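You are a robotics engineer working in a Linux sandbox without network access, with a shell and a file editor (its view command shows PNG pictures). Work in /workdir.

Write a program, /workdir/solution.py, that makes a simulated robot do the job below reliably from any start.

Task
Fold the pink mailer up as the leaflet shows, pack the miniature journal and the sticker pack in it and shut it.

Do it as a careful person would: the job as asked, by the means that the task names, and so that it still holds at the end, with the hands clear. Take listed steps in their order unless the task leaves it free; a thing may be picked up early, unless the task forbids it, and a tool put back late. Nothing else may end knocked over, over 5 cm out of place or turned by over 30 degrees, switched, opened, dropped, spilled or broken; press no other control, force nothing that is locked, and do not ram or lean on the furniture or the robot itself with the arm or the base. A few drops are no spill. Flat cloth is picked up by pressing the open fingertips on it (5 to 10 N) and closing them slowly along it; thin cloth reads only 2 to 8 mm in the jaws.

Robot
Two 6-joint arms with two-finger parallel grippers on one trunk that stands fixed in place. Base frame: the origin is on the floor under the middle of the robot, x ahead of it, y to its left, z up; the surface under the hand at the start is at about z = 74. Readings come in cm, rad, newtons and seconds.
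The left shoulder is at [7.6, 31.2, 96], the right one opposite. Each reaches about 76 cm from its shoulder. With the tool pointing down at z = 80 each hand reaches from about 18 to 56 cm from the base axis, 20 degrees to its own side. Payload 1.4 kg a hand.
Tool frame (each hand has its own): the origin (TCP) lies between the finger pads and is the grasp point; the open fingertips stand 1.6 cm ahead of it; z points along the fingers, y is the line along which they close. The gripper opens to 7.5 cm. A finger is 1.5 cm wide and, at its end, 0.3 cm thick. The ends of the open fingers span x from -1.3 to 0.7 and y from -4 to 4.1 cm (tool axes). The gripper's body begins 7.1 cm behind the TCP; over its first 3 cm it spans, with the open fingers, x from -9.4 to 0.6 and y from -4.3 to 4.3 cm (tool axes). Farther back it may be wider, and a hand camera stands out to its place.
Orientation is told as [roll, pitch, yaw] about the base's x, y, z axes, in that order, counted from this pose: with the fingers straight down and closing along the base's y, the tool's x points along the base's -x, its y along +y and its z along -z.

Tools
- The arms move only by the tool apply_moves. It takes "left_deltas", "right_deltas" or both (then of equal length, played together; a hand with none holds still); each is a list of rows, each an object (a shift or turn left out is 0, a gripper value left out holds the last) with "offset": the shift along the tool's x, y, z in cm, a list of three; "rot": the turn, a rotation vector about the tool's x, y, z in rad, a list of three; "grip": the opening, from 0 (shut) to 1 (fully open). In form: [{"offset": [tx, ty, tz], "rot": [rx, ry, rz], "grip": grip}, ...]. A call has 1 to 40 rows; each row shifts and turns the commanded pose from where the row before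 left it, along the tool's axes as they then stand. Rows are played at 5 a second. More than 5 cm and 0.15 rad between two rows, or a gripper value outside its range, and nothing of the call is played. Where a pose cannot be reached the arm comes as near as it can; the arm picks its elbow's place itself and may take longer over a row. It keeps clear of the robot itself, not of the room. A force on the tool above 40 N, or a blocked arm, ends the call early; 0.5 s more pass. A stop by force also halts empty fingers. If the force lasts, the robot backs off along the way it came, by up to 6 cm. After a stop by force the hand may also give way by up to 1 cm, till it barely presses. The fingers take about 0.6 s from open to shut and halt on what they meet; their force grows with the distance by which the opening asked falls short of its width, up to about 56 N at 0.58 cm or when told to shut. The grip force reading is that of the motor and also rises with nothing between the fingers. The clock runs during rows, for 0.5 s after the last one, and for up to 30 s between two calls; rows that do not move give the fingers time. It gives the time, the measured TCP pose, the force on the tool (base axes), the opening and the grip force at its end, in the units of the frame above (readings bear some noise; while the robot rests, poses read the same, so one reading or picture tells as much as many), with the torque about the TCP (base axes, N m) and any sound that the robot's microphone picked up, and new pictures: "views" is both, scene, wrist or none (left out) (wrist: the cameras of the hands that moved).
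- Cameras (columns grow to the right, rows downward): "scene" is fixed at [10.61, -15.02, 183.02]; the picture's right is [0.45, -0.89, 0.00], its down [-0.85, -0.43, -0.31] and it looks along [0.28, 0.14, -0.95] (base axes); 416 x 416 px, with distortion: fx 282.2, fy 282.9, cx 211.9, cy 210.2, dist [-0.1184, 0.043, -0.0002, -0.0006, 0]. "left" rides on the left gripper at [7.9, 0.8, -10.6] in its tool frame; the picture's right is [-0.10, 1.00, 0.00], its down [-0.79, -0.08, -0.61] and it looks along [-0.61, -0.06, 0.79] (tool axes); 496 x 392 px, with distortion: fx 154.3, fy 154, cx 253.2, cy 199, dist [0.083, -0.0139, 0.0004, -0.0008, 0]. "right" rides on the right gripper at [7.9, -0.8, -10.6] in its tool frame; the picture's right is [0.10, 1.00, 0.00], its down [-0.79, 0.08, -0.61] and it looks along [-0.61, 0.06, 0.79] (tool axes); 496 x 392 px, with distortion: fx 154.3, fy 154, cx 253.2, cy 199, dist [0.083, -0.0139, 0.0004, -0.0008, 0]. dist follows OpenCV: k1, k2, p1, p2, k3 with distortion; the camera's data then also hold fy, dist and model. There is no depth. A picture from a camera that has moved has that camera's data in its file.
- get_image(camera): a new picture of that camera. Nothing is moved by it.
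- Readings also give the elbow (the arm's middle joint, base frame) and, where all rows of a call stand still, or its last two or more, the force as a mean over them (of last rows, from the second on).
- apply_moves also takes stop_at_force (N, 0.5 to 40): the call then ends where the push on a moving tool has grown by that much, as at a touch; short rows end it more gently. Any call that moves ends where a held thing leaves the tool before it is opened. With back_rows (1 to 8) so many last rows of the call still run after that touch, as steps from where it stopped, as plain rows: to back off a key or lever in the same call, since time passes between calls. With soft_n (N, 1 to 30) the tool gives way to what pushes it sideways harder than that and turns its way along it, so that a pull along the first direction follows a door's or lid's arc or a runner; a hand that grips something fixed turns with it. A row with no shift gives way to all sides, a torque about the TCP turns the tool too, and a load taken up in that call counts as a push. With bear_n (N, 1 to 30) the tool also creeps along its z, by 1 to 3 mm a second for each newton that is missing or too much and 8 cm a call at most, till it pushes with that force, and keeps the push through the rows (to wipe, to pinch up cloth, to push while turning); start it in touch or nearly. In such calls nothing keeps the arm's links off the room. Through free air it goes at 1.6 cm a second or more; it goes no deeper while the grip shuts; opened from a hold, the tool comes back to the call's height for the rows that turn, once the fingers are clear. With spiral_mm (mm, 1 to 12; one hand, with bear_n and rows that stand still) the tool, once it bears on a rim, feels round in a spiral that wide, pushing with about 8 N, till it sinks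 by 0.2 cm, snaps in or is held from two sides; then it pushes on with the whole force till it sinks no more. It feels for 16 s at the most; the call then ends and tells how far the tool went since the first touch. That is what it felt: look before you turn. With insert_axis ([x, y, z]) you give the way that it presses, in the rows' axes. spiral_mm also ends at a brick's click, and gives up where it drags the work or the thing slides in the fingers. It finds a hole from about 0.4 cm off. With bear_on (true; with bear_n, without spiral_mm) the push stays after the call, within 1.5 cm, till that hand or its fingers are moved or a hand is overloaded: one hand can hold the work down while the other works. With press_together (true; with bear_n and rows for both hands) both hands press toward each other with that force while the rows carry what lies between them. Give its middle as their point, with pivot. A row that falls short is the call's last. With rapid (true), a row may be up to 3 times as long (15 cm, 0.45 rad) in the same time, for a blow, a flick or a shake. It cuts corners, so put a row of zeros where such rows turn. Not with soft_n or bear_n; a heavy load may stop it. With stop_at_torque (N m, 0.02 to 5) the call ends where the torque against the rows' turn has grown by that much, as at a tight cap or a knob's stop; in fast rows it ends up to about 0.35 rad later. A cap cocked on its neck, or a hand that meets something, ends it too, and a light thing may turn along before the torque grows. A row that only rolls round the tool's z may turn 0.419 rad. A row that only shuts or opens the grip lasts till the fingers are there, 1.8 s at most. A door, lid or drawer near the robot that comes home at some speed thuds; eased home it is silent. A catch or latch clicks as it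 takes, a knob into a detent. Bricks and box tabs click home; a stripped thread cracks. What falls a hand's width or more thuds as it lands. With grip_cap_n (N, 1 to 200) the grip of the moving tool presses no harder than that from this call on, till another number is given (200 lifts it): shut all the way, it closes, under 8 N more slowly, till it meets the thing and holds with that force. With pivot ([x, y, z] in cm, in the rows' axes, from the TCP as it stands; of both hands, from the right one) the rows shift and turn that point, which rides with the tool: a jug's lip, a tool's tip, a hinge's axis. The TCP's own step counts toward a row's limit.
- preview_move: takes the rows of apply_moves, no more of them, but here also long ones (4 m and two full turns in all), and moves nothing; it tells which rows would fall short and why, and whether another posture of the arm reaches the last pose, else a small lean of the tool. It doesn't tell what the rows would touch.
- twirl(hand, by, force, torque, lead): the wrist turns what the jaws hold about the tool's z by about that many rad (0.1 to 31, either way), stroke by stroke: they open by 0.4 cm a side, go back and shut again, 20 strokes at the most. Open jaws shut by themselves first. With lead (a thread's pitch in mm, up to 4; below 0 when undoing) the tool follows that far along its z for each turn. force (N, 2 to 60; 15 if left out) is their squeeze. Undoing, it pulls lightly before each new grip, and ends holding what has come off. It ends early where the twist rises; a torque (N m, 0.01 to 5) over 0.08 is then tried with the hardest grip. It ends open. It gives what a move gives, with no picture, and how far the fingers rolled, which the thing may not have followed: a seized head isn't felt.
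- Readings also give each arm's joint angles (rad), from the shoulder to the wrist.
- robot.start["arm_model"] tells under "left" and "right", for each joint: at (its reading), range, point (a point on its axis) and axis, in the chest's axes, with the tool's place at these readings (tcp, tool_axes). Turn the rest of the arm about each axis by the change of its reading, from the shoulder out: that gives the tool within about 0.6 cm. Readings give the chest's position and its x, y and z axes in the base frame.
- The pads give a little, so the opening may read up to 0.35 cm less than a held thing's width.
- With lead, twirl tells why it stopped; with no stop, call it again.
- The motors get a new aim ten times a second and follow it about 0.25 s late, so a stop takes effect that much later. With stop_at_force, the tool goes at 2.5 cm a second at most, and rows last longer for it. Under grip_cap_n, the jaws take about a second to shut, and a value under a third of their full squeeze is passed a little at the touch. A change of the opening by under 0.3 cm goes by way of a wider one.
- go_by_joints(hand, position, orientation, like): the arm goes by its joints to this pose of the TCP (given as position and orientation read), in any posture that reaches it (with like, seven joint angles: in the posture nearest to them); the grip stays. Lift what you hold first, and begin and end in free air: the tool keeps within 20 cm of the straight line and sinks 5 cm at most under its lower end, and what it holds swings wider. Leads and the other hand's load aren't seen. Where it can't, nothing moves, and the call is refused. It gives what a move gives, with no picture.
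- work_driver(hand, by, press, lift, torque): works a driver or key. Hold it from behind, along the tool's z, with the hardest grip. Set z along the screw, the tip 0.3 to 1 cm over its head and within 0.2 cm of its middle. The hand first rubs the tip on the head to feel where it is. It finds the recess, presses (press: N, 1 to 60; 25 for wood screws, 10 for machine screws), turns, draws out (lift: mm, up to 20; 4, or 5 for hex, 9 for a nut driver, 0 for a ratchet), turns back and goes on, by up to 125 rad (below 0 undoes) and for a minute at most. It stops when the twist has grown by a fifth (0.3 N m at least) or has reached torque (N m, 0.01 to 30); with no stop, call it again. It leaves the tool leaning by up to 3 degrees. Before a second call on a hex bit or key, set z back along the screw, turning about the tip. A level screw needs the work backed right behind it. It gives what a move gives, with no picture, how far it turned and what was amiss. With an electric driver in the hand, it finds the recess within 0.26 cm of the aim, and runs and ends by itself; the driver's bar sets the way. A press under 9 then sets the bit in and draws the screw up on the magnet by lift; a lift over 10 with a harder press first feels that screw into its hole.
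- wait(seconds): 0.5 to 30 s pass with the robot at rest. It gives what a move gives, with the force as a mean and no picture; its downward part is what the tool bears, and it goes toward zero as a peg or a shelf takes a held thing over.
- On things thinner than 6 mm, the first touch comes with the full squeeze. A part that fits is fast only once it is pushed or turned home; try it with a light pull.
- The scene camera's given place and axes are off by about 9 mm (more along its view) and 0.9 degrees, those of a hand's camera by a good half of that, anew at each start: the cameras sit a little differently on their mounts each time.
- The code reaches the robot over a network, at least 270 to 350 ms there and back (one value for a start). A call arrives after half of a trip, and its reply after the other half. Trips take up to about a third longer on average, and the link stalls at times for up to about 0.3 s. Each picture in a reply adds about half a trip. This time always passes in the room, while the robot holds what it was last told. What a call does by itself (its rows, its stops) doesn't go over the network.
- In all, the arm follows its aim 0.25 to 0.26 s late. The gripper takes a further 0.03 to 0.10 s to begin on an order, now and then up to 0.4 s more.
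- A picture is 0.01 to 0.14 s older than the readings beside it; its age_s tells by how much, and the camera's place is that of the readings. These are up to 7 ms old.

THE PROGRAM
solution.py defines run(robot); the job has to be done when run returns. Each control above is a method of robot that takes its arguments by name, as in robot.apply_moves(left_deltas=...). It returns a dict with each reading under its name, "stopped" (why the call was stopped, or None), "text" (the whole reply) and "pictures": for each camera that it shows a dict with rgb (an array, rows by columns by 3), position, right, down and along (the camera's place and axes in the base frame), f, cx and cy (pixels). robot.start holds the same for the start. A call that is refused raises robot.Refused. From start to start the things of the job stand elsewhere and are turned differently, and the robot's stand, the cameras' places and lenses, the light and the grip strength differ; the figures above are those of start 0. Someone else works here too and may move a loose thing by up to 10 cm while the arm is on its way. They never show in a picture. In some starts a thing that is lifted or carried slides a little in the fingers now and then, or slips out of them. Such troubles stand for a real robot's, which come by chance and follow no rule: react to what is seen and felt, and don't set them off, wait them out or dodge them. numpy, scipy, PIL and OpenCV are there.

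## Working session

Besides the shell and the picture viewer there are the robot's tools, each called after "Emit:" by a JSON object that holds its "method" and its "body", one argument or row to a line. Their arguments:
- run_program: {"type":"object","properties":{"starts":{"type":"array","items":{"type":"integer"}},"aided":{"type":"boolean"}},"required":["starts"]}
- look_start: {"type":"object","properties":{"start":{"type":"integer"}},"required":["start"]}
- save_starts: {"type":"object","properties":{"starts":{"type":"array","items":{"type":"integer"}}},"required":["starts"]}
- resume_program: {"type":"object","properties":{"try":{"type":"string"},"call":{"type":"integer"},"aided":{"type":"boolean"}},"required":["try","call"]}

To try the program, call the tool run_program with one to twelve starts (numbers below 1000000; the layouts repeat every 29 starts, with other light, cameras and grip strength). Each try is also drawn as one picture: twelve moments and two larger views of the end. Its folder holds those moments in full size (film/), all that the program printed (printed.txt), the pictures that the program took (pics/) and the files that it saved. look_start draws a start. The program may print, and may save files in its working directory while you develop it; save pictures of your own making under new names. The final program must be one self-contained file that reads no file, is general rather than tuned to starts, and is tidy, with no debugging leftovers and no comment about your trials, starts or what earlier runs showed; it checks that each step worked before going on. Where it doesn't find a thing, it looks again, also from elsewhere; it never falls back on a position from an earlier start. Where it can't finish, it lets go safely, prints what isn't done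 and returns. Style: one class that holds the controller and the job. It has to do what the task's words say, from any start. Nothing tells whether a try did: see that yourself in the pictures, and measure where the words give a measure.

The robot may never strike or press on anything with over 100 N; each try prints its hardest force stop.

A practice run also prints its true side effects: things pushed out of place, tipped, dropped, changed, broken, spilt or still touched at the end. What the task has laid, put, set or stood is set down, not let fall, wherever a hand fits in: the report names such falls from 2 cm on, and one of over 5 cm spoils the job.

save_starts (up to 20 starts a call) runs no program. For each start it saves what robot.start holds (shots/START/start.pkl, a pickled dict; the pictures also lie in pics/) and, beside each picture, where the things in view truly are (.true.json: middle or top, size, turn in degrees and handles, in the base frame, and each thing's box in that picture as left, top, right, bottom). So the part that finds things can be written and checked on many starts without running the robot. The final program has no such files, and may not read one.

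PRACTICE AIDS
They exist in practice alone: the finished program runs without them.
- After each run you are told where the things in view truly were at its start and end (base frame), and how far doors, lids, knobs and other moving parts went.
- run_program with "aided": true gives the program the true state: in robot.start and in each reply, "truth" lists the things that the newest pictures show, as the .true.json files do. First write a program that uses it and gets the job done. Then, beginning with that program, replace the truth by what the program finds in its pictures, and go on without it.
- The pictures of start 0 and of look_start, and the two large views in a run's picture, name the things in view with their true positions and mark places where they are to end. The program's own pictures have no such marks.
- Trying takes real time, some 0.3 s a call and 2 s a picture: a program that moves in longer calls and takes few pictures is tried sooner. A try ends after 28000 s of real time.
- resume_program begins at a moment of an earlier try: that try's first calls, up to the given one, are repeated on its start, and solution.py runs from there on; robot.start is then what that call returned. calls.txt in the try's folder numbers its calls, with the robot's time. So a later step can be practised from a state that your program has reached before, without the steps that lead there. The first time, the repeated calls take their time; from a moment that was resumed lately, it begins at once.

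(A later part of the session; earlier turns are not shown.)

```bash
cd /workdir; sed -n 280,502p dev/core.py
```

```text
    def learn_servo(self, hand):
        """Refines each joint's friction and bias by what a move through free air has left."""
        drag = (JOINT_DRAG + JOINT_DRAG_PER_LOAD * np.abs(self.gravity(hand, self.aim[hand]))) * self.heading[hand]
        for j in np.flatnonzero(np.abs(self.heading[hand]) > 0.99):
            h, cov = np.array([drag[j], 1]), self.servo_cov[hand][j] + np.diag([0, 0.0004 ** 2])
            gain = cov @ h / (h @ cov @ h + JOINT_SCATTER[j] ** 2)
            self.servo[hand][j] += gain * np.clip(self.joint_miss(hand)[j] + self.trim[hand][j], -0.015, 0.015)
            self.servo_cov[hand][j] = cov - np.outer(gain, h @ cov)

    def joint_miss(self, hand):
        return self.aim[hand] - self.state[ARM[hand]][12:18] * self.heading[hand] - self.joints(hand)

    def felt(self, hand):
        """The force that the fingertips exert, by how far the joints give."""
        weights = 1 / (JOINT_SCATTER * JOINT_STIFFNESS)
        levers = self.forward(hand, self.aim[hand])[2][:3].T / 100 * weights[:, None]
        return self.force[hand] + np.linalg.lstsq(levers, (self.joint_miss(hand) + self.trim[hand]) / JOINT_SCATTER, rcond=None)[0]

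    def row(self, hand, q, opening, force):
        self.heading[hand] = np.clip(self.heading[hand] + (q - self.aim[hand]) / 0.005, -1, 1)
        self.trim[hand] *= np.exp(-np.abs(q - self.aim[hand]) / 0.05)
        self.aim[hand], self.opening[hand], self.force[hand] = q, opening, force
        (tip0, R0), (tip1, R1) = self.sent[hand], self.forward(hand, q + self.lead(hand))[:2]
        offset, rot = R0.T @ (tip1 - R1 @ TIP - tip0) + TIP, turn_of(R0.T @ R1)
        excess = max(1, np.linalg.norm(offset) / 4.8, np.linalg.norm(rot) / 0.145)
        offset, rot = np.round(offset / excess, 2), np.round(rot / excess, 3)
        self.behind[hand] = excess > 1
        self.sent[hand] = tip0 + R0 @ (offset - TIP + turn(rot) @ TIP), R0 @ turn(rot)
        return dict(offset=offset.tolist(), rot=rot.tolist(), grip=float(np.clip(opening / FULL_OPENING, 0, 1)))

    def anchor(self, hand):
        """Tells the arm its pose anew, as rows only add to a command that a stop leaves unknown."""
        tip, R = self.sent[hand]
        orientation = Rotation.from_matrix(R @ np.diag([-1.0, 1, -1])).as_euler("xyz")
        self.now = self.robot.go_by_joints(hand=hand, position=(tip - R @ TIP).tolist(), orientation=orientation.tolist(),
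                                           like=list(self.now[hand + "_joint angles"]))

    def line_tracks(self, stops, step):
        """Rows that lead the fingertips of one or both hands, in step, in straight lines through their stops."""
        last = {hand: Stop(*self.aimed(hand), self.opening[hand], self.force[hand]) for hand in stops}
        tracks, legs = {hand: [] for hand in stops}, list(zip(*stops.values()))
        for leg in legs:
            ways = {hand: (stop.place - last[hand].place, turn_of(last[hand].axes.T @ stop.axes)) for hand, stop in zip(stops, leg)}
            length = max(np.linalg.norm(shift) for shift, _ in ways.values())
            count = int(np.ceil(max(1, length / step, *(np.linalg.norm(twist) / 0.075 for _, twist in ways.values()))))
            shares = np.cumsum([1] * count + [0.5, 0.2] * int(leg is legs[-1] and length / count > 1.05))
            for (hand, (shift, twist)), stop in zip(ways.items(), leg):
                old, track = last[hand], tracks[hand]
                last[hand] = stop = stop._replace(opening=old.opening) if stop.opening is None else stop
                for u in shares / shares[-1]:
                    q = self.inverse(hand, (old.place + shift * u, old.axes @ turn(twist * u)), track[-1][0] if track else None)
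                    if q is None:
                        raise Trouble(f"the {hand} hand cannot reach {np.round(stop.place, 1)}")
                    track.append((q, old.opening + (stop.opening - old.opening) * u, old.force + (stop.force - old.force) * u))
        return tracks

    def joint_track(self, hand, stop):
        goal = self.inverse(hand, stop)
        if goal is None:
            goal = self.inverse(hand, stop, READY)
        if goal is None:
            raise Trouble(f"the {hand} hand cannot reach {np.round(stop.place, 1)}")
        start, opening = self.aim[hand], self.opening[hand] if stop.opening is None else stop.opening
        rates = [self.forward(hand, start + (goal - start) * u)[2] @ (goal - start) for u in np.linspace(0, 1, 5)]
        need = max(max(np.linalg.norm(rate[:3]) / 3.0, np.linalg.norm(rate[3:]) / 0.1) for rate in rates)
        shares = np.cumsum([0.4] + [1] * int(np.ceil(need)) + [0.5, 0.2, 0.05])
        return [(start + (goal - start) * share, opening, np.zeros(3)) for share in shares / shares[-1]]

    def move(self, hand, *stops, step=1.0, **options):
        self.move_both({hand: stops}, step, **options)

    def move_both(self, stops, step=1.0, **options):
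        self.play(self.line_tracks(stops, step), **options)

    def swing(self, stops, **options):
        self.play({hand: self.joint_track(hand, stop) for hand, stop in stops.items()}, **options)
        for hand in stops:
            self.learn_servo(hand)

    def grip(self, hand, opening, **options):
        self.play({hand: [(self.aim[hand], opening, self.force[hand])] * 2}, **options)

    def settle(self, *hands, tolerance=0.15):
        """Takes out what the joints' friction has left of a move."""
        for _ in range(4):
            late = {}
            for hand in hands:
                miss = self.joint_miss(hand)
                if np.linalg.norm(self.aimed(hand)[0] - self.where(hand)[0]) > tolerance:
                    back = (miss * self.heading[hand] < 0.9 * np.abs(miss)) & (np.abs(miss) > 0.004)
                    self.heading[hand] = np.where(back, np.sign(miss), self.heading[hand])
                    self.trim[hand] = np.where(back, 0, np.clip(self.trim[hand] + miss, -0.025, 0.025))
                    late[hand] = [(self.aim[hand], self.opening[hand], self.force[hand])]
            if not late:
                return
            self.play(late)

    # ---------------------------------------------------------------- mailer model

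    def build_blank(self):
        """Points along the panels' edges, and a map that tells the panel at each spot of the blank."""
        self.panel_map = np.full((920, 1000), -1, np.int8)
        points, tangents, owners = [], [], []
        for index, (_, _, _, outline) in enumerate(PANELS.values()):
            cv2.fillPoly(self.panel_map, [np.round((outline + [25, 15]) * 20).astype(np.int32)], index)
            for a, b in zip(outline, np.roll(outline, -1, 0)):
                count = int(np.linalg.norm(b - a) / 0.55)
                for i in range(count):
                    points.append([*(a + (b - a) * (i + 0.5) / count), 0.1])
                    tangents.append([*unit(b - a), 0])
                    owners.append(index)
        self.edge_points, self.edge_tangents, self.edge_owners = map(np.array, (points, tangents, owners))
        self.hangs_on = np.eye(len(NAMES), dtype=bool)
        for index, (parent, *_) in enumerate(PANELS.values()):
            if parent:
                self.hangs_on[index] |= self.hangs_on[NAMES.index(parent)]

    def box_pose(self, state=None):
        box = (self.state if state is None else state)[BOX]
        return box[:3].copy(), turn([box[3], box[4], 0]) @ turn([0, 0, box[5]])

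    def panel_poses(self, state=None):
        state = self.state if state is None else state
        poses = [self.box_pose(state)]
        for (parent, point, axis, _), angle in zip(list(PANELS.values())[1:], state[FOLDS]):
            (t, R), fold = poses[NAMES.index(parent)], turn(axis * angle)
            poses.append((t + R @ (point - fold @ point), R @ fold))
        return np.array([pose[0] for pose in poses]), np.array([pose[1] for pose in poses])

    def at(self, place, R, opening=None, force=(0, 0, 0)):
        """A hand's stop, given in the mailer's frame, in the base frame."""
        origin, axes = self.box_pose()
        return Stop(origin + axes @ place, axes @ R, opening, axes @ force)

    def in_box(self, pose):
        origin, axes = self.box_pose()
        return axes.T @ (pose[0] - origin), axes.T @ pose[1]

    def fold(self, name):
        return np.degrees(self.state[FOLDS][NAMES.index(name) - 1])

    def expect(self, name, degrees, spread):
        self.doubt(FOLDS.start + NAMES.index(name) - 1, np.radians(spread), np.radians(degrees))

    def spread(self, name):
        return np.degrees(np.sqrt(abs(self.cov[FOLDS, FOLDS].diagonal()[NAMES.index(name) - 1])))

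    def doubt(self, index, spread, value=None):
        """Forgets what was known of one term of the state."""
        self.cov[index, :] = self.cov[:, index] = 0
        self.cov[index, index] = spread ** 2
        if value is not None:
            self.state[index] = value

    def may_have_slid(self, distance):
        for index, spread in ((0, distance), (1, distance), (5, distance / 12)):
            self.cov[BOX.start + index, BOX.start + index] += spread ** 2

    def first_hit(self, poses, eye, rays):
        """The panel that each ray meets first (-1 for none), and at what multiple of the ray."""
        nearest, panel = np.full(len(rays), np.inf), np.full(len(rays), -1)
        for index, (t, R) in enumerate(zip(*poses)):
            start, along = (eye - t) @ R - [0, 0, 0.1], rays @ R
            reach = -start[2] / np.where(np.abs(along[:, 2]) < 1e-9, 1e-9, along[:, 2])
            cell = np.clip((start[:2] + reach[:, None] * along[:, :2] + [25, 15]) * 20 + 0.5, 0, [999, 919]).astype(int)
            hit = (self.panel_map[cell[:, 1], cell[:, 0]] == index) & (reach > 0) & (reach < nearest)
            nearest[hit], panel[hit] = reach[hit], index
        return panel, nearest

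    # ---------------------------------------------------------------- cameras

    def given_mount(self, hand):
        picture, (tip, R) = self.now["pictures"][hand], self.read_pose(hand)
        place, axes = self.given_camera(picture)
        return R.T @ (place - tip), R.T @ axes

    @staticmethod
    def given_camera(picture):
        axes = np.column_stack([picture["right"], picture["down"], picture["along"]])
        return np.array(picture["position"]), Rotation.from_matrix(axes).as_matrix()

    def snap(self, hand):
        """A picture from a hand's camera, with the arm's posture."""
        picture = dict(self.robot.get_image(camera=hand)["pictures"][hand])
        place, axes = self.given_camera(picture)
        R = axes @ self.told_mount[hand][1].T
        q = self.solve(hand, (place - R @ self.told_mount[hand][0], R), self.joints(hand))
        picture.update(hand=hand, q=self.joints(hand) if q is None else q, heading=self.heading[hand].copy(), width=self.width(hand))
        return picture

    def camera(self, picture, state=None):
        state, hand = self.state if state is None else state, picture["hand"]
        tip, R, _, _ = self.true_forward(hand, picture["q"], state[ARM[hand]], picture["heading"])
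        tip, R = tip + state[SLACK][:3], turn(state[SLACK][3:]) @ R
        return tip + R @ self.mount[hand][0], R @ self.mount[hand][1]

    def behind_gripper(self, picture, camera, points):
        """Which points the hand's own gripper hides from its camera."""
        place, axes = self.mount[picture["hand"]]
        rays = (points - camera[0]) @ camera[1] @ axes.T
        share = (FINGER_OUTLINE[0, 0] - place[0]) / np.minimum(rays[..., 0], -1e-6)
        aside, along, jaw = np.abs(place[1] + share * rays[..., 1]), place[2] + share * rays[..., 2], picture["width"] / 2
        inner = np.interp(along, [-5.1, -5, 0], [0, 0.4 * jaw, 0.9 * jaw]) - 0.3
        outer = np.interp(along, [-6.6, -6.5, -2.7, 0.2, 0.3], [6.5, jaw + 2.5, jaw + 0.9, jaw + 0.4, 0])
        return (share < 1) & (aside > inner) & (aside < outer)

    def top_view(self, picture):
        """The colours that a picture gives to the table's cells, and which cells it shows."""
        camera, points = self.camera(picture), np.dstack([TABLE, np.full(TABLE.shape[:2], self.state[BOX][2])])
        pixels, seen = project(picture, camera, points)
        return sample(cv2.GaussianBlur(picture["rgb"], (0, 0), 0.8), pixels), seen & ~self.behind_gripper(picture, camera, points)

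    def pinkness(self, rgb, camera):
        magenta, warmth = chroma(rgb)
        warmth = warmth - self.card_warmth[camera]
        return np.clip((magenta - 0.15 * np.maximum(warmth, 0) - 0.04) / 0.26, 0, 1) * np.clip(2.8 + 10 * warmth, 0, 1)

    @staticmethod
    def edge_normals(picture, camera, points, tangents, outward):
        pixels, seen = project(picture, camera, points)
        along = project(picture, camera, points + 0.02 * tangents)[0] - pixels
        out = project(picture, camera, points + 0.02 * outward)[0] - pixels
        normals = unit(along[:, ::-1] * [1, -1])
```

```bash
cd /workdir; sed -n 1,430p dev/job.py
```

```text
from core import *
import core
from contextlib import suppress

X, Y, Z = np.eye(3)
SIDE = {"left": -1, "right": 1}
OTHER = {"left": "right", "right": "left"}
TOUCH = 0.22
DRAG = 5
HAND_HULL = np.array([[0, 0, 0], [-9.5, 5, -8], [-9.5, -5, -8], [0.6, 5, -8], [0.6, -5, -8], [-9.5, 5, -12], [-9.5, -5, -12],
                      [11.5, 0, -14.5], [-8, 3.5, -22], [-8, -3.5, -22], [-1, 3.5, -22], [-1, -3.5, -22]])

# Views of the blank that tell the most about an arm's errors: the fingertips' place, then the tilt.
FIRST_VIEWS = [(12, 0, 18, 0, 5, 10), (15, 0, 11, 55, 20, 20), (12, -1, 12, 50, 50, -60), (0, 7, 10, 0, 40, -60),
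               (23, -2, 16, 0, 20, -70)]
CLOSE_VIEWS = [(23, -2, 9, 10, 20, -50), (-1, -1, 5, 10, 15, 20), (12, -6, 10, 0, 50, 60), (6, 10, 6, 25, 50, 40),
               (20, 1, 10, 50, 5, 70), (19, -9, 17, 25, 25, 70), (10, -11, 8, 30, 0, 90), (3, -3, 6, 40, 35, -40),
               (14, 2, 10, 55, -5, -60), (12, -1, 11, 60, 35, -70)]
SIDE_VIEW, FRONT_VIEW, LID_VIEW = (19, 0, 12, 10, 0, 75), (17, -3, 12, 20, 10, 0), (19, 1, 12, 30, 25, 0)

# Rows for rolling a side: where its three panels point, how far along the inner wall the inner fingertip lies,
# the x and z of the outer fingertip, and the push. A side whose top crease has been bent must be lifted by its outer wall.
LIFT_STRAIGHT = [((20, 45, 45), 2.6), ((45, 74, 79), 2.9), ((70, 101, 107), 3.2, (13.2, 6.8)), ((86, 118, 125), 3.8, (11.7, 6.1))]
LIFT_CREASED = [((22, 22, 22), -0.2, None, 2), ((45, 45, 45), -1, None, 2), ((65, 65, 65), -1.3, None, 1.5), ((84, 84, 84), -1.3),
                ((84, 100, 110), 0, (11, 5.6)), ((86, 122, 132), 3.8, (10.9, 5.5))]
ROLL = [((88, 146, 156), 4.3, (10.8, 5), 1.5), ((88, 170, 185), 4.3, (10.6, 4.3), 2.5), ((88, 175, 200), 4.3, (10.4, 4), 3),
        ((88, 175, 215), 4.3, (10.3, 3.3), 3), ((89, 175, 228), 4.3, (10.2, 2.8), 3)]


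def sin(degrees):
    return np.sin(np.radians(degrees))


def cos(degrees):
    return np.cos(np.radians(degrees))


def blend(at, table):
    """Interpolates the rows of a table."""
    return [np.interp(at, list(table), column) for column in zip(*table.values())]


def middle_of(placing):
    """The middle of the flat blank when it lies at a placing (x, y, yaw)."""
    return placing[:2] + 3 * turn(Z * placing[2])[:2, 1]


def tilted(hand, tilt):
    """A tool's rotation in the mailer's frame.

    tilt: degrees by which the fingers point inwards and towards the lid, by which the camera is swung
    from the front wall to the hand's own side, and by which the fingers then point away from the camera.
    """
    inward, forward, spin, sweep = np.radians([*tilt, 0][:4])
    return turn(X * forward) @ turn(Y * inward * SIDE[hand]) @ turn(Z * spin * SIDE[hand]) @ turn(X * sweep) @ tool_axes(-Z, -Y)


class Job(Core):
    def stop(self, hand, place, tilt, opening=0.0, force=(0, 0, 0), ground=False, finger=0):
        """A stop in the mailer's frame, with x towards the hand's own side.

        ground: the height is that of the lowest corner of the fingertips over what they touch.
        finger: 1 or -1 where the place is that of one fingertip.
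        """
        mirror, R = np.array([SIDE[hand], 1, 1]), tilted(hand, tilt)
        lift = ground * (TOUCH + 0.5 * abs(R[2, 0]))
        return self.at(mirror * place + lift * Z + R[:, 1] * SIDE[hand] * finger * opening / 2, R, opening, mirror * force)

    def over(self, hand, place, tilt, opening=0.0, force=(0, 0, 0)):
        """A stop in the base frame, with the height counted from the table."""
        return Stop(place + self.state[BOX][2] * Z, turn(Z * AHEAD) @ tilted(hand, tilt), opening, np.array(force))

    def parked(self, hand):
        return self.over(hand, [33, -33 * SIDE[hand], 20], (0, 5, 0))

    def in_reach(self, hand, stop):
        """By what margin of its joints an arm reaches a stop."""
        q, limits = self.inverse(hand, stop, READY), self.chain[hand]["range"]
        return -1 if q is None else min(*(q - limits[:, 0] - [0.1, 0.1, 0.42, 0.1, 0.16, 0.1]), *(limits[:, 1] - q - [0.1, 0.1, 0.3, 0.1, 0.16, 0.1]))

    def stretched(self, hand, stop):
        """A stop with the fingers pointing as much farther ahead as the arm needs."""
        leaning = [stop._replace(axes=turn(-Y * np.radians(extra)) @ stop.axes) for extra in range(0, 52, 4)]
        return next((other for other in leaning if self.in_reach(hand, other) > 0), stop)

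    def steps(self):
        """The job's steps in their order: what is to be done, and how."""
        items = list(zip(HANDS, ITEMS))
        return [("find the mailer", self.survey),
                *[(f"move the {name} out of the way", self.put_aside, hand, name) for hand, name in items],
                ("lay the blank straight", self.calibrate),
                ("start the creases of the front and back walls", self.start_walls),
                ("fold the front wall up", self.fold_front),
                ("fold the back wall up", self.fold_back),
                *[(f"fold the {hand} ears in and lock the {hand} wall", self.build_side, hand) for hand in HANDS],
                *[(f"pack the {name}", self.pack, hand, name) for hand, name in items],
                ("fold the tuck flap", self.fold_tuck),
                *[(f"fold the lid's {hand} wing", self.fold_wing, hand) for hand in HANDS],
                ("shut the lid", self.shut_lid)]

    def attempt(self, step, *arguments):
        """Tries a step until its own check passes; tells whether it did."""
        for self.failures in range(4):
            try:
                step(*arguments)
                return True
            except (Trouble, self.robot.Refused) as trouble:
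                print(f"Trouble: {trouble}.")
                self.withdraw()
        return False

    def withdraw(self):
        """Sets down what is carried, lets go of the card, and takes both hands back and aside."""
        for way_out in (self.set_down, self.back_off, self.step_aside):
            for hand in sorted(HANDS, key=lambda hand: -self.force[hand][2]):
                with suppress(Trouble, self.robot.Refused):
                    way_out(hand)
        self.may_have_slid(3)

    def set_down(self, hand):
        if self.carrying == hand and self.width(hand) > 2:
            place, R = self.aimed(hand)
            x, y, z = self.place_of(hand)
            aside = self.stop(hand, [max(x, 22), y, 0], (0, 0, 0)).place if self.fold("back") > 60 else place
            heights = self.state[BOX][2] + np.array([z if x > 20 else 8.5] * 2 + [0.7])
            self.move(hand, *[Stop(np.r_[spot[:2], height], R) for spot, height in zip((place, aside, aside), heights)])
        if self.carrying == hand:
            self.release(hand, FULL_OPENING)

    def back_off(self, hand):
        place, R = self.aimed(hand)
        self.move(hand, Stop(place, R))
        self.release(hand, min(self.width(hand) + 2, FULL_OPENING) * (self.width(hand) > 0.08))
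        if place[2] < self.state[BOX][2] + 12 or self.place_of(hand)[0] < 14:
            self.move(hand, Stop(place - 8 * R[:, 2], R), step=1.5)

    def step_aside(self, hand):
        x, y, z = self.place_of(hand)
        if x < 20 and self.fold("back") > 10:
            self.move(hand, self.stop(hand, [21, y, max(z, 9)], (0, 0, 0), self.opening[hand])._replace(axes=self.aimed(hand)[1]),
                      self.reaching(hand, [21, -1, 12], (30, 5, 20)), step=2)

    def overview(self, hand):
        """A picture from high up that shows the flat blank, and where it seems to lie."""
        for x, y in ((40, 12), (33, 4), (44, 20), (40, -2)):
            self.swing({hand: self.over(hand, [x, -y * SIDE[hand], 20], (15, 3, 0))})
            picture = self.snap(hand)
            for placing in self.guess_blank(picture):
                return picture, placing
        raise Trouble("the mailer's blank is not to be seen")

    def survey(self):
        """Finds the blank, and by it and by the fingers the errors of the arms and their cameras."""
        self.swing({hand: self.parked(hand) for hand in HANDS})
        for index, spread in zip(PLACING, (30, 30, 3)):
            self.doubt(index, spread)
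        pictures = []
        for hand in HANDS:
            overview, placing = self.overview(hand)
            x, y = middle_of(placing)
            aside = np.clip(3 - y * SIDE[hand], -3, 25)
            self.swing({hand: self.over(hand, [np.clip(x - 8, 30, 43), -aside * SIDE[hand], 8], (20, 5, 0))})
            fingers = []
            for opening in (FULL_OPENING, 4, 0):
                self.grip(hand, opening)
                fingers.append(self.snap(hand))
            self.fit_mount(hand, fingers)
            if not self.find_blank(overview):
                raise Trouble("the mailer's blank is not as expected")
            self.track_blank(fingers[-1])
            pictures.append(overview)
            for stop in [self.over(hand, [40 + ahead, np.clip(y, -5, 5) - aside * SIDE[hand], z], tilt)
                         for aside, ahead, z, *tilt in FIRST_VIEWS] + [self.parked(hand)]:
                self.swing({hand: self.stretched(hand, stop)})
                pictures.append(self.snap(hand))
                self.track_blank(pictures[-1])
        for name in ITEMS:
            found = [sight for picture in pictures if (sight := self.find_item(picture, name))]
            if found:
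                self.items[name] = min(found, key=lambda sight: sight[1])[0]
        self.map_table(pictures)
        self.bench = self.clear_placing(np.array([max(39, self.edge + 9), 2, AHEAD]), 3, 0)

    def track_blank(self, picture):
        """Tracks the flat blank, and looks for it all over the table if it is not where it was."""
        if self.track(picture, WIDE, 0.55) > 0.55:
            return True
        cov = self.cov.copy()
        self.may_have_slid(8)
        if self.find_blank(picture):
            return True
        self.cov = cov
        return False

    def clear_placing(self, placing, gap, nearer):
        """The nearest placing at which the flat blank keeps a gap to the things at the back."""
        shifts = np.mgrid[-nearer:0.1:0.5, -22:22.1:0.5].reshape(2, -1).T
        outline = self.edge_points[::2, :2] @ turn(Z * placing[2])[:2, :2].T + placing[:2]
        lack = np.maximum(gap - self.room_at(outline + shifts[:, None]), 0)
        return placing + [*shifts[np.argmin(np.linalg.norm(shifts, axis=1) + 20 * lack.max(1) + lack.sum(1))], 0]

    # ---------------------------------------------------------------- the items

    def seek_item(self, hand, name):
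        """Looks for an item where it was last seen, then all over the table."""
        spots = [self.items[name][:2]] if name in self.items else []
        least = 23 - self.state[BOX][1] * SIDE[hand] if self.fold("back") > 20 else -2
        for x, y in spots + [(x, -y * SIDE[hand]) for x, y in ((45, 35), (45, 12), (30, 35), (60, 25), (42, -4))]:
            sights = []
            for sideways in (0, 7):
                aside = max(min(-y * SIDE[hand], 42) + sideways, least)
                view = self.over(hand, [np.clip(x - 1, 28, 44), -aside * SIDE[hand], 14], (5, np.clip(1.5 * (x - 48), 0, 30), 0))
                self.swing({hand: self.stretched(hand, view)})
                if sight := self.find_item(self.snap(hand), name):
                    sights.append(sight)
                    x, y, _ = sight[0]
                if sight is None or sight[1] < 0.45:
                    break
            placing, miss = min(sights, key=lambda sight: sight[1], default=(None, np.inf))
            if miss < 0.8:
                self.items[name] = placing
                return placing
        raise Trouble(f"the {name} is not to be seen lying flat")

    def at_item(self, placing, sweep, height, opening):
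        R = turn(Z * placing[2]) @ tilted("right", (0, 0, 0, sweep))
        return Stop(np.r_[placing[:2], self.state[BOX][2] + height + 0.5 * abs(R[2, 0])] + 0.5 * R[:, 2] * [1, 1, 0], R, opening)

    def best_grasp(self, hand, placing, sweeps):
        """The way round (as a placing) and the sweep at which a hand reaches an item best, or None."""
        grasps = [(placing + Z * flip, sweep) for flip in (0, np.pi) for sweep in sweeps]
        margins = [min(self.in_reach(hand, stop := self.at_item(*grasp, height, 0)), 0.3 - abs(grasp[1]) / 500,
                       self.clearance(hand, stop) / 20) for grasp in grasps for height in (0, 6)]
        margins = np.reshape(margins, (-1, 2)).min(1)
        return grasps[margins.argmax()] if margins.max() > 0 else None

    def clearance(self, hand, stop):
        """How far a hand at a stop keeps from the robot's trunk, the things at the back and the table's right end."""
        points = stop.place + HAND_HULL @ stop.axes.T
        heights = points[:, 2] - self.state[BOX][2]
        return min(np.maximum(points[:, 0] - 15.5, heights - 22).min(), (self.room_at(points) - 0.5 + 0.15 * heights).min(),
                   points[:, 1].min() + 57)

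    def pull_item(self, hand, name):
        """Draws an item that cannot be grasped where it lies towards the arm, by a fingertip on its top."""
        spot, top = self.items[name][:2], ITEMS[name][2]
        way = [42, -34 * SIDE[hand]] - spot
        R = self.stretched(hand, self.over(hand, [*spot, top + 4], (5, 15, 0))).axes
        start = np.r_[spot, self.state[BOX][2] + top + 0.5]
        end, force = start + [*way, 0], np.r_[2 * unit(way), -5]
        self.swing({hand: Stop(start + 4 * Z, R, 0)})
        self.move(hand, Stop(start, R), Stop(start, R, 0, -5 * Z), Stop(start, R, 0, force), Stop(end, R, 0, force), Stop(end, R), Stop(end + 5 * Z, R))
        self.items[name] = self.items[name] + [*way, 0]

    def pick(self, hand, name, sweeps, fetch):
        """Grasps an item across its width; tells the placing and the sweep of the grasp."""
        for _ in range(7):
            grasp = self.best_grasp(hand, self.seek_item(hand, name), sweeps)
            if grasp is None:
                fetch(hand, name)
                continue
            placing, sweep = grasp
            self.swing({hand: self.at_item(placing, sweep, 6, FULL_OPENING)})
            sight = self.find_item(self.snap(hand), name)
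            if sight is None or sight[1] > 0.6:
                continue
            self.items[name], change = sight[0], sight[0] - placing
            change[2] = (change[2] + np.pi / 2) % np.pi - np.pi / 2
            if np.linalg.norm(change * [1, 1, 8]) > 3:
                continue
            placing = placing + change
            self.move(hand, self.at_item(placing, sweep, 3, FULL_OPENING))
            self.settle(hand, tolerance=0.25)
            self.move(hand, self.at_item(placing, sweep, -0.8, FULL_OPENING), step=0.5)
            table = self.where(hand)[0][2] - self.at_item(placing, sweep, 0, 0).place[2]
            self.move(hand, self.at_item(placing, sweep, table + 0.15, FULL_OPENING))
            self.grip(hand, 0, grip_cap_n=25)
            if abs(self.width(hand) - ITEMS[name][0] + 0.1) < 0.45:
                self.carrying = hand
                return placing, sweep
            self.release(hand, FULL_OPENING)
            self.rise(hand, 6)
        raise Trouble(f"the {name} could not be grasped")

    def release(self, hand, opening):
        self.carrying = None
        self.heading[hand] *= 0
        self.grip(hand, opening, grip_cap_n=200)

    def put_aside(self, hand, name):
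        """Moves an item out of the space that the blank and the hands need."""
        goal = np.array([self.bench[0] + 3, max(-self.bench[1] * SIDE[hand], 0) * -SIDE[hand] - 42 * SIDE[hand], AHEAD])
        placing, sweep = self.pick(hand, name, (0, 15, 30, 42, -15, -28), self.pull_item)
        goal = max((goal + Z * flip for flip in (0, 0.5, -0.5, np.pi)), key=lambda end: min(self.in_reach(hand, self.at_item(end, sweep, 6, 0)), 0.1))
        self.carry(hand, placing, goal, sweep)
        self.move(hand, self.at_item(goal, sweep, -0.2, 0), step=0.4)
        self.release(hand, FULL_OPENING)
        self.items[name] = goal
        self.rise(hand, 8)

    def carry(self, hand, start, goal, sweep):
        """Carries an item from one placing to another, just clear of the table."""
        start = np.r_[start[:2], np.unwrap([goal[2], start[2]])[1]]
        self.move(hand, self.at_item(start, sweep, 1.7, 0))
        self.move(hand, *[self.at_item(start + (goal - start) * u, sweep, 1.7, 0) for u in (0.5, 1)], step=1.5)

    def pack(self, hand, name):
        """Lays an item into its half of the tray, with the hand leaning away from the lid."""
        def placing(x, y):
            return np.r_[self.stop(hand, [x, y, 0], (0, 0, 0)).place[:2], self.state[BOX][5]]

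        spot = 5.8 - ITEMS[name][0] / 2, 0.3
        self.centre_tray()
        if self.failures and self.lies_inside(hand, name):
            return
        start, sweep = self.pick(hand, name, (35,), self.put_aside)
        self.carry(hand, start, placing(19, -1), sweep)
        self.items[name] = placing(19, -1)
        self.inspect(1, OTHER[hand])
        self.move(hand, *[self.at_item(placing(x, y), sweep, 7.8, 0) for x, y in ((16, -1), (6, -1), spot)], step=2)
        self.move(hand, self.at_item(placing(*spot), sweep, 3, 0))
        self.settle(hand, tolerance=0.2)
        self.move(hand, self.at_item(placing(*spot), sweep, 0.1, 0), step=0.4)
        self.release(hand, self.width(hand) + 0.8)
        self.rise(hand, 12)
        if not self.lies_inside(hand, name):
            raise Trouble(f"the {name} is not seen inside the mailer")

    def lies_inside(self, hand, name):
        self.move(hand, self.stop(hand, [4, -2, 16], (0, 0, 0, 22), FULL_OPENING), step=2.5)
        cells = self.item_cells(self.snap(hand), name)
        self.move(hand, self.stop(hand, [18, -3, 14], (5, 0, 20, 15)), step=2.5)
        local = (cells - self.state[BOX][:2]) @ self.box_pose()[1][:2, :2]
        return len(cells) * CELL ** 2 > 5 and np.all(np.abs(local.mean(0)) < [9, 6])

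    # ---------------------------------------------------------------- squaring the blank up

    def drag_blank(self, share):
        """Slides the blank, under a fingertip of each hand, by a share of the way to where it is to be folded."""
        start, stops = self.state[PLACING], {hand: [] for hand in HANDS}
        twist = (self.bench[2] - start[2]) * share
        for u in np.linspace(0, 1, 7):
            yaw = start[2] + twist * u
            middle = middle_of(start) + (middle_of(self.bench) - middle_of(start)) * min(2 * u * share, 1)
            placing = np.r_[middle - middle_of([0, 0, yaw]), yaw]
            middle = middle_of(self.clear_placing(placing, 2, 4) if u else start)
            for hand in HANDS:
                spot = middle - 11 * SIDE[hand] * turn(Z * twist * (u - 0.5))[:2, 1]
                stops[hand].append(self.stretched(hand, self.over(hand, [*spot, TOUCH + CARD], (25, 5, 0))))
        self.swing({hand: self.stretched(hand, own[0]._replace(place=own[0].place + 4 * Z)) for hand, own in stops.items()})
        self.move_both({hand: [own[0], own[0]._replace(force=-DRAG * Z)] for hand, own in stops.items()})
        for own in stops.values():
            ways = unit(np.gradient([stop.place for stop in own], axis=0))
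            own[:] = [stop._replace(force=DRAG * (0.45 * way - Z)) for stop, way in zip(own, ways)]
        self.move_both(stops, step=0.6)
        self.move_both({hand: [own[-1]._replace(force=-DRAG * Z), own[-1]._replace(force=0 * Z), Stop(own[-1].place + 3 * Z, own[-1].axes)]
                        for hand, own in stops.items()})

    def square_up(self):
        """Brings the flat blank to where both hands reach all of it, with its lid away from the robot."""
        for _ in range(9):
            self.may_have_slid(3)
            self.swing({hand: self.over(hand, [40, np.clip(self.state[BOX][1], -8, 12) - 15 * SIDE[hand], 16], (18, 5, 0)) for hand in HANDS})
            if not any([self.track_blank(self.snap(hand)) for hand in HANDS]):
                raise Trouble("the mailer's blank is not to be seen")
            self.state[BOX][5] = np.unwrap([AHEAD, self.state[BOX][5]])[1]
            miss = self.bench - self.state[PLACING]
            if np.all(np.abs(miss) < [0.9, 1.5, 0.06]):
                return
            share = 1 / np.ceil(abs(miss[2]) / 1.25)
            self.drag_blank(share)
            self.state[PLACING] += miss * share
        raise Trouble("the blank could not be slid into place")

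    def calibrate(self):
        """Learns the arms' errors by close views of the blank, where the work will be done."""
        self.square_up()
        for hand in HANDS:
            self.swing({OTHER[hand]: self.stop(OTHER[hand], [30, -5, 18], (10, 10, 0))})
            for x, y, z, *tilt in CLOSE_VIEWS:
                stop = self.stop(hand, [x, y, z], tilt)
                if self.in_reach(hand, stop) > 0 and self.clearance(hand, stop) > 1:
                    self.swing({hand: stop})
                    self.track_blank(self.snap(hand))
        self.cov[:BOX.start] = self.cov[:, :BOX.start] = 0

    def place_of(self, hand):
        return self.in_box(self.where(hand))[0] * [SIDE[hand], 1, 1]

    def pressing(self, hand, spot, tilt, force):
        return [self.stop(hand, [*spot, z], tilt, 0, np.multiply(force, share), True) for z, share in ((0.3, 0), (CARD, 0), (CARD, 0.3), (CARD, 0.7), (CARD, 1))]

    def press(self, hand, spot, tilt, force, above=1.5):
        self.move(hand, self.stop(hand, [*spot, above], tilt, ground=True), step=2.5)
        self.move(hand, *self.pressing(hand, spot, tilt, force))

    def rise(self, hand, height):
        place, R = self.aimed(hand)
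        self.move(hand, Stop(place, R), Stop(place + 0.5 * Z, R), Stop(np.r_[place[:2], self.state[BOX][2] + height], R), step=2.5)

    def scoop_side(self, hand, y, lean):
        """Trails a fingertip over the table against the side's edge and carries it up by friction, till a crease gives."""
        def at(x, z, inward=0.0, down=0.0):
            return self.stop(hand, [x, y, z], (lean - z, 0, 0), 6, [-inward, 0, -down], True, 1)

        self.move(hand, at(22.9, 2), step=2.5)
        self.move(hand, at(22.9, 0.35), at(22.9, 0.05), at(22.9, 0, 0, 1.5))
        self.move(hand, at(22.15, 0, 4, 1.5), at(22.15, 0, 6, 1), step=0.25)
        self.move(hand, at(22.15, 0, 6), at(22.15, 0.4, 6), at(22, 1.6, 6.5, 0.5), at(21.6, 3.1, 7, 1.1), at(21, 4.5, 7.5, 1.8), at(20, 5.6, 7.5, 3))
        self.move(hand, at(20, 6), at(24, 6), step=2)

    def side_is_lifted(self):
        self.move("left", self.at_side(25, 5, 3), step=2)
        for name, degrees, spread in (("left outer", 0, 4), ("left top", 12, 10), ("left inner", 4, 5)):
            self.expect(name, degrees, spread)
        self.may_have_slid(0.3)
        self.glance("left")
        return self.on_side(*np.cumsum([self.fold("left " + name) for name in ("outer", "top", "inner")]), 5.75)[1] > 1.3

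    def turned(self, stop, crease, degrees):
        """A stop turned about the front or back crease."""
        hinge = self.at([0, crease, 0.1], np.eye(3))
        R = turn(hinge.axes[:, 0] * np.radians(degrees))
        return Stop(hinge.place + R @ (stop.place - hinge.place), R @ stop.axes, stop.opening, R @ stop.force)

    def at_side(self, x, z, opening, force=0):
        return self.stop("left", [x, 2.5, z], (55, 0, 0), opening, force * Z, finger=1)

    def pinch_side(self):
        """Lifts the blank's left end off the table and takes it between the fingers."""
```

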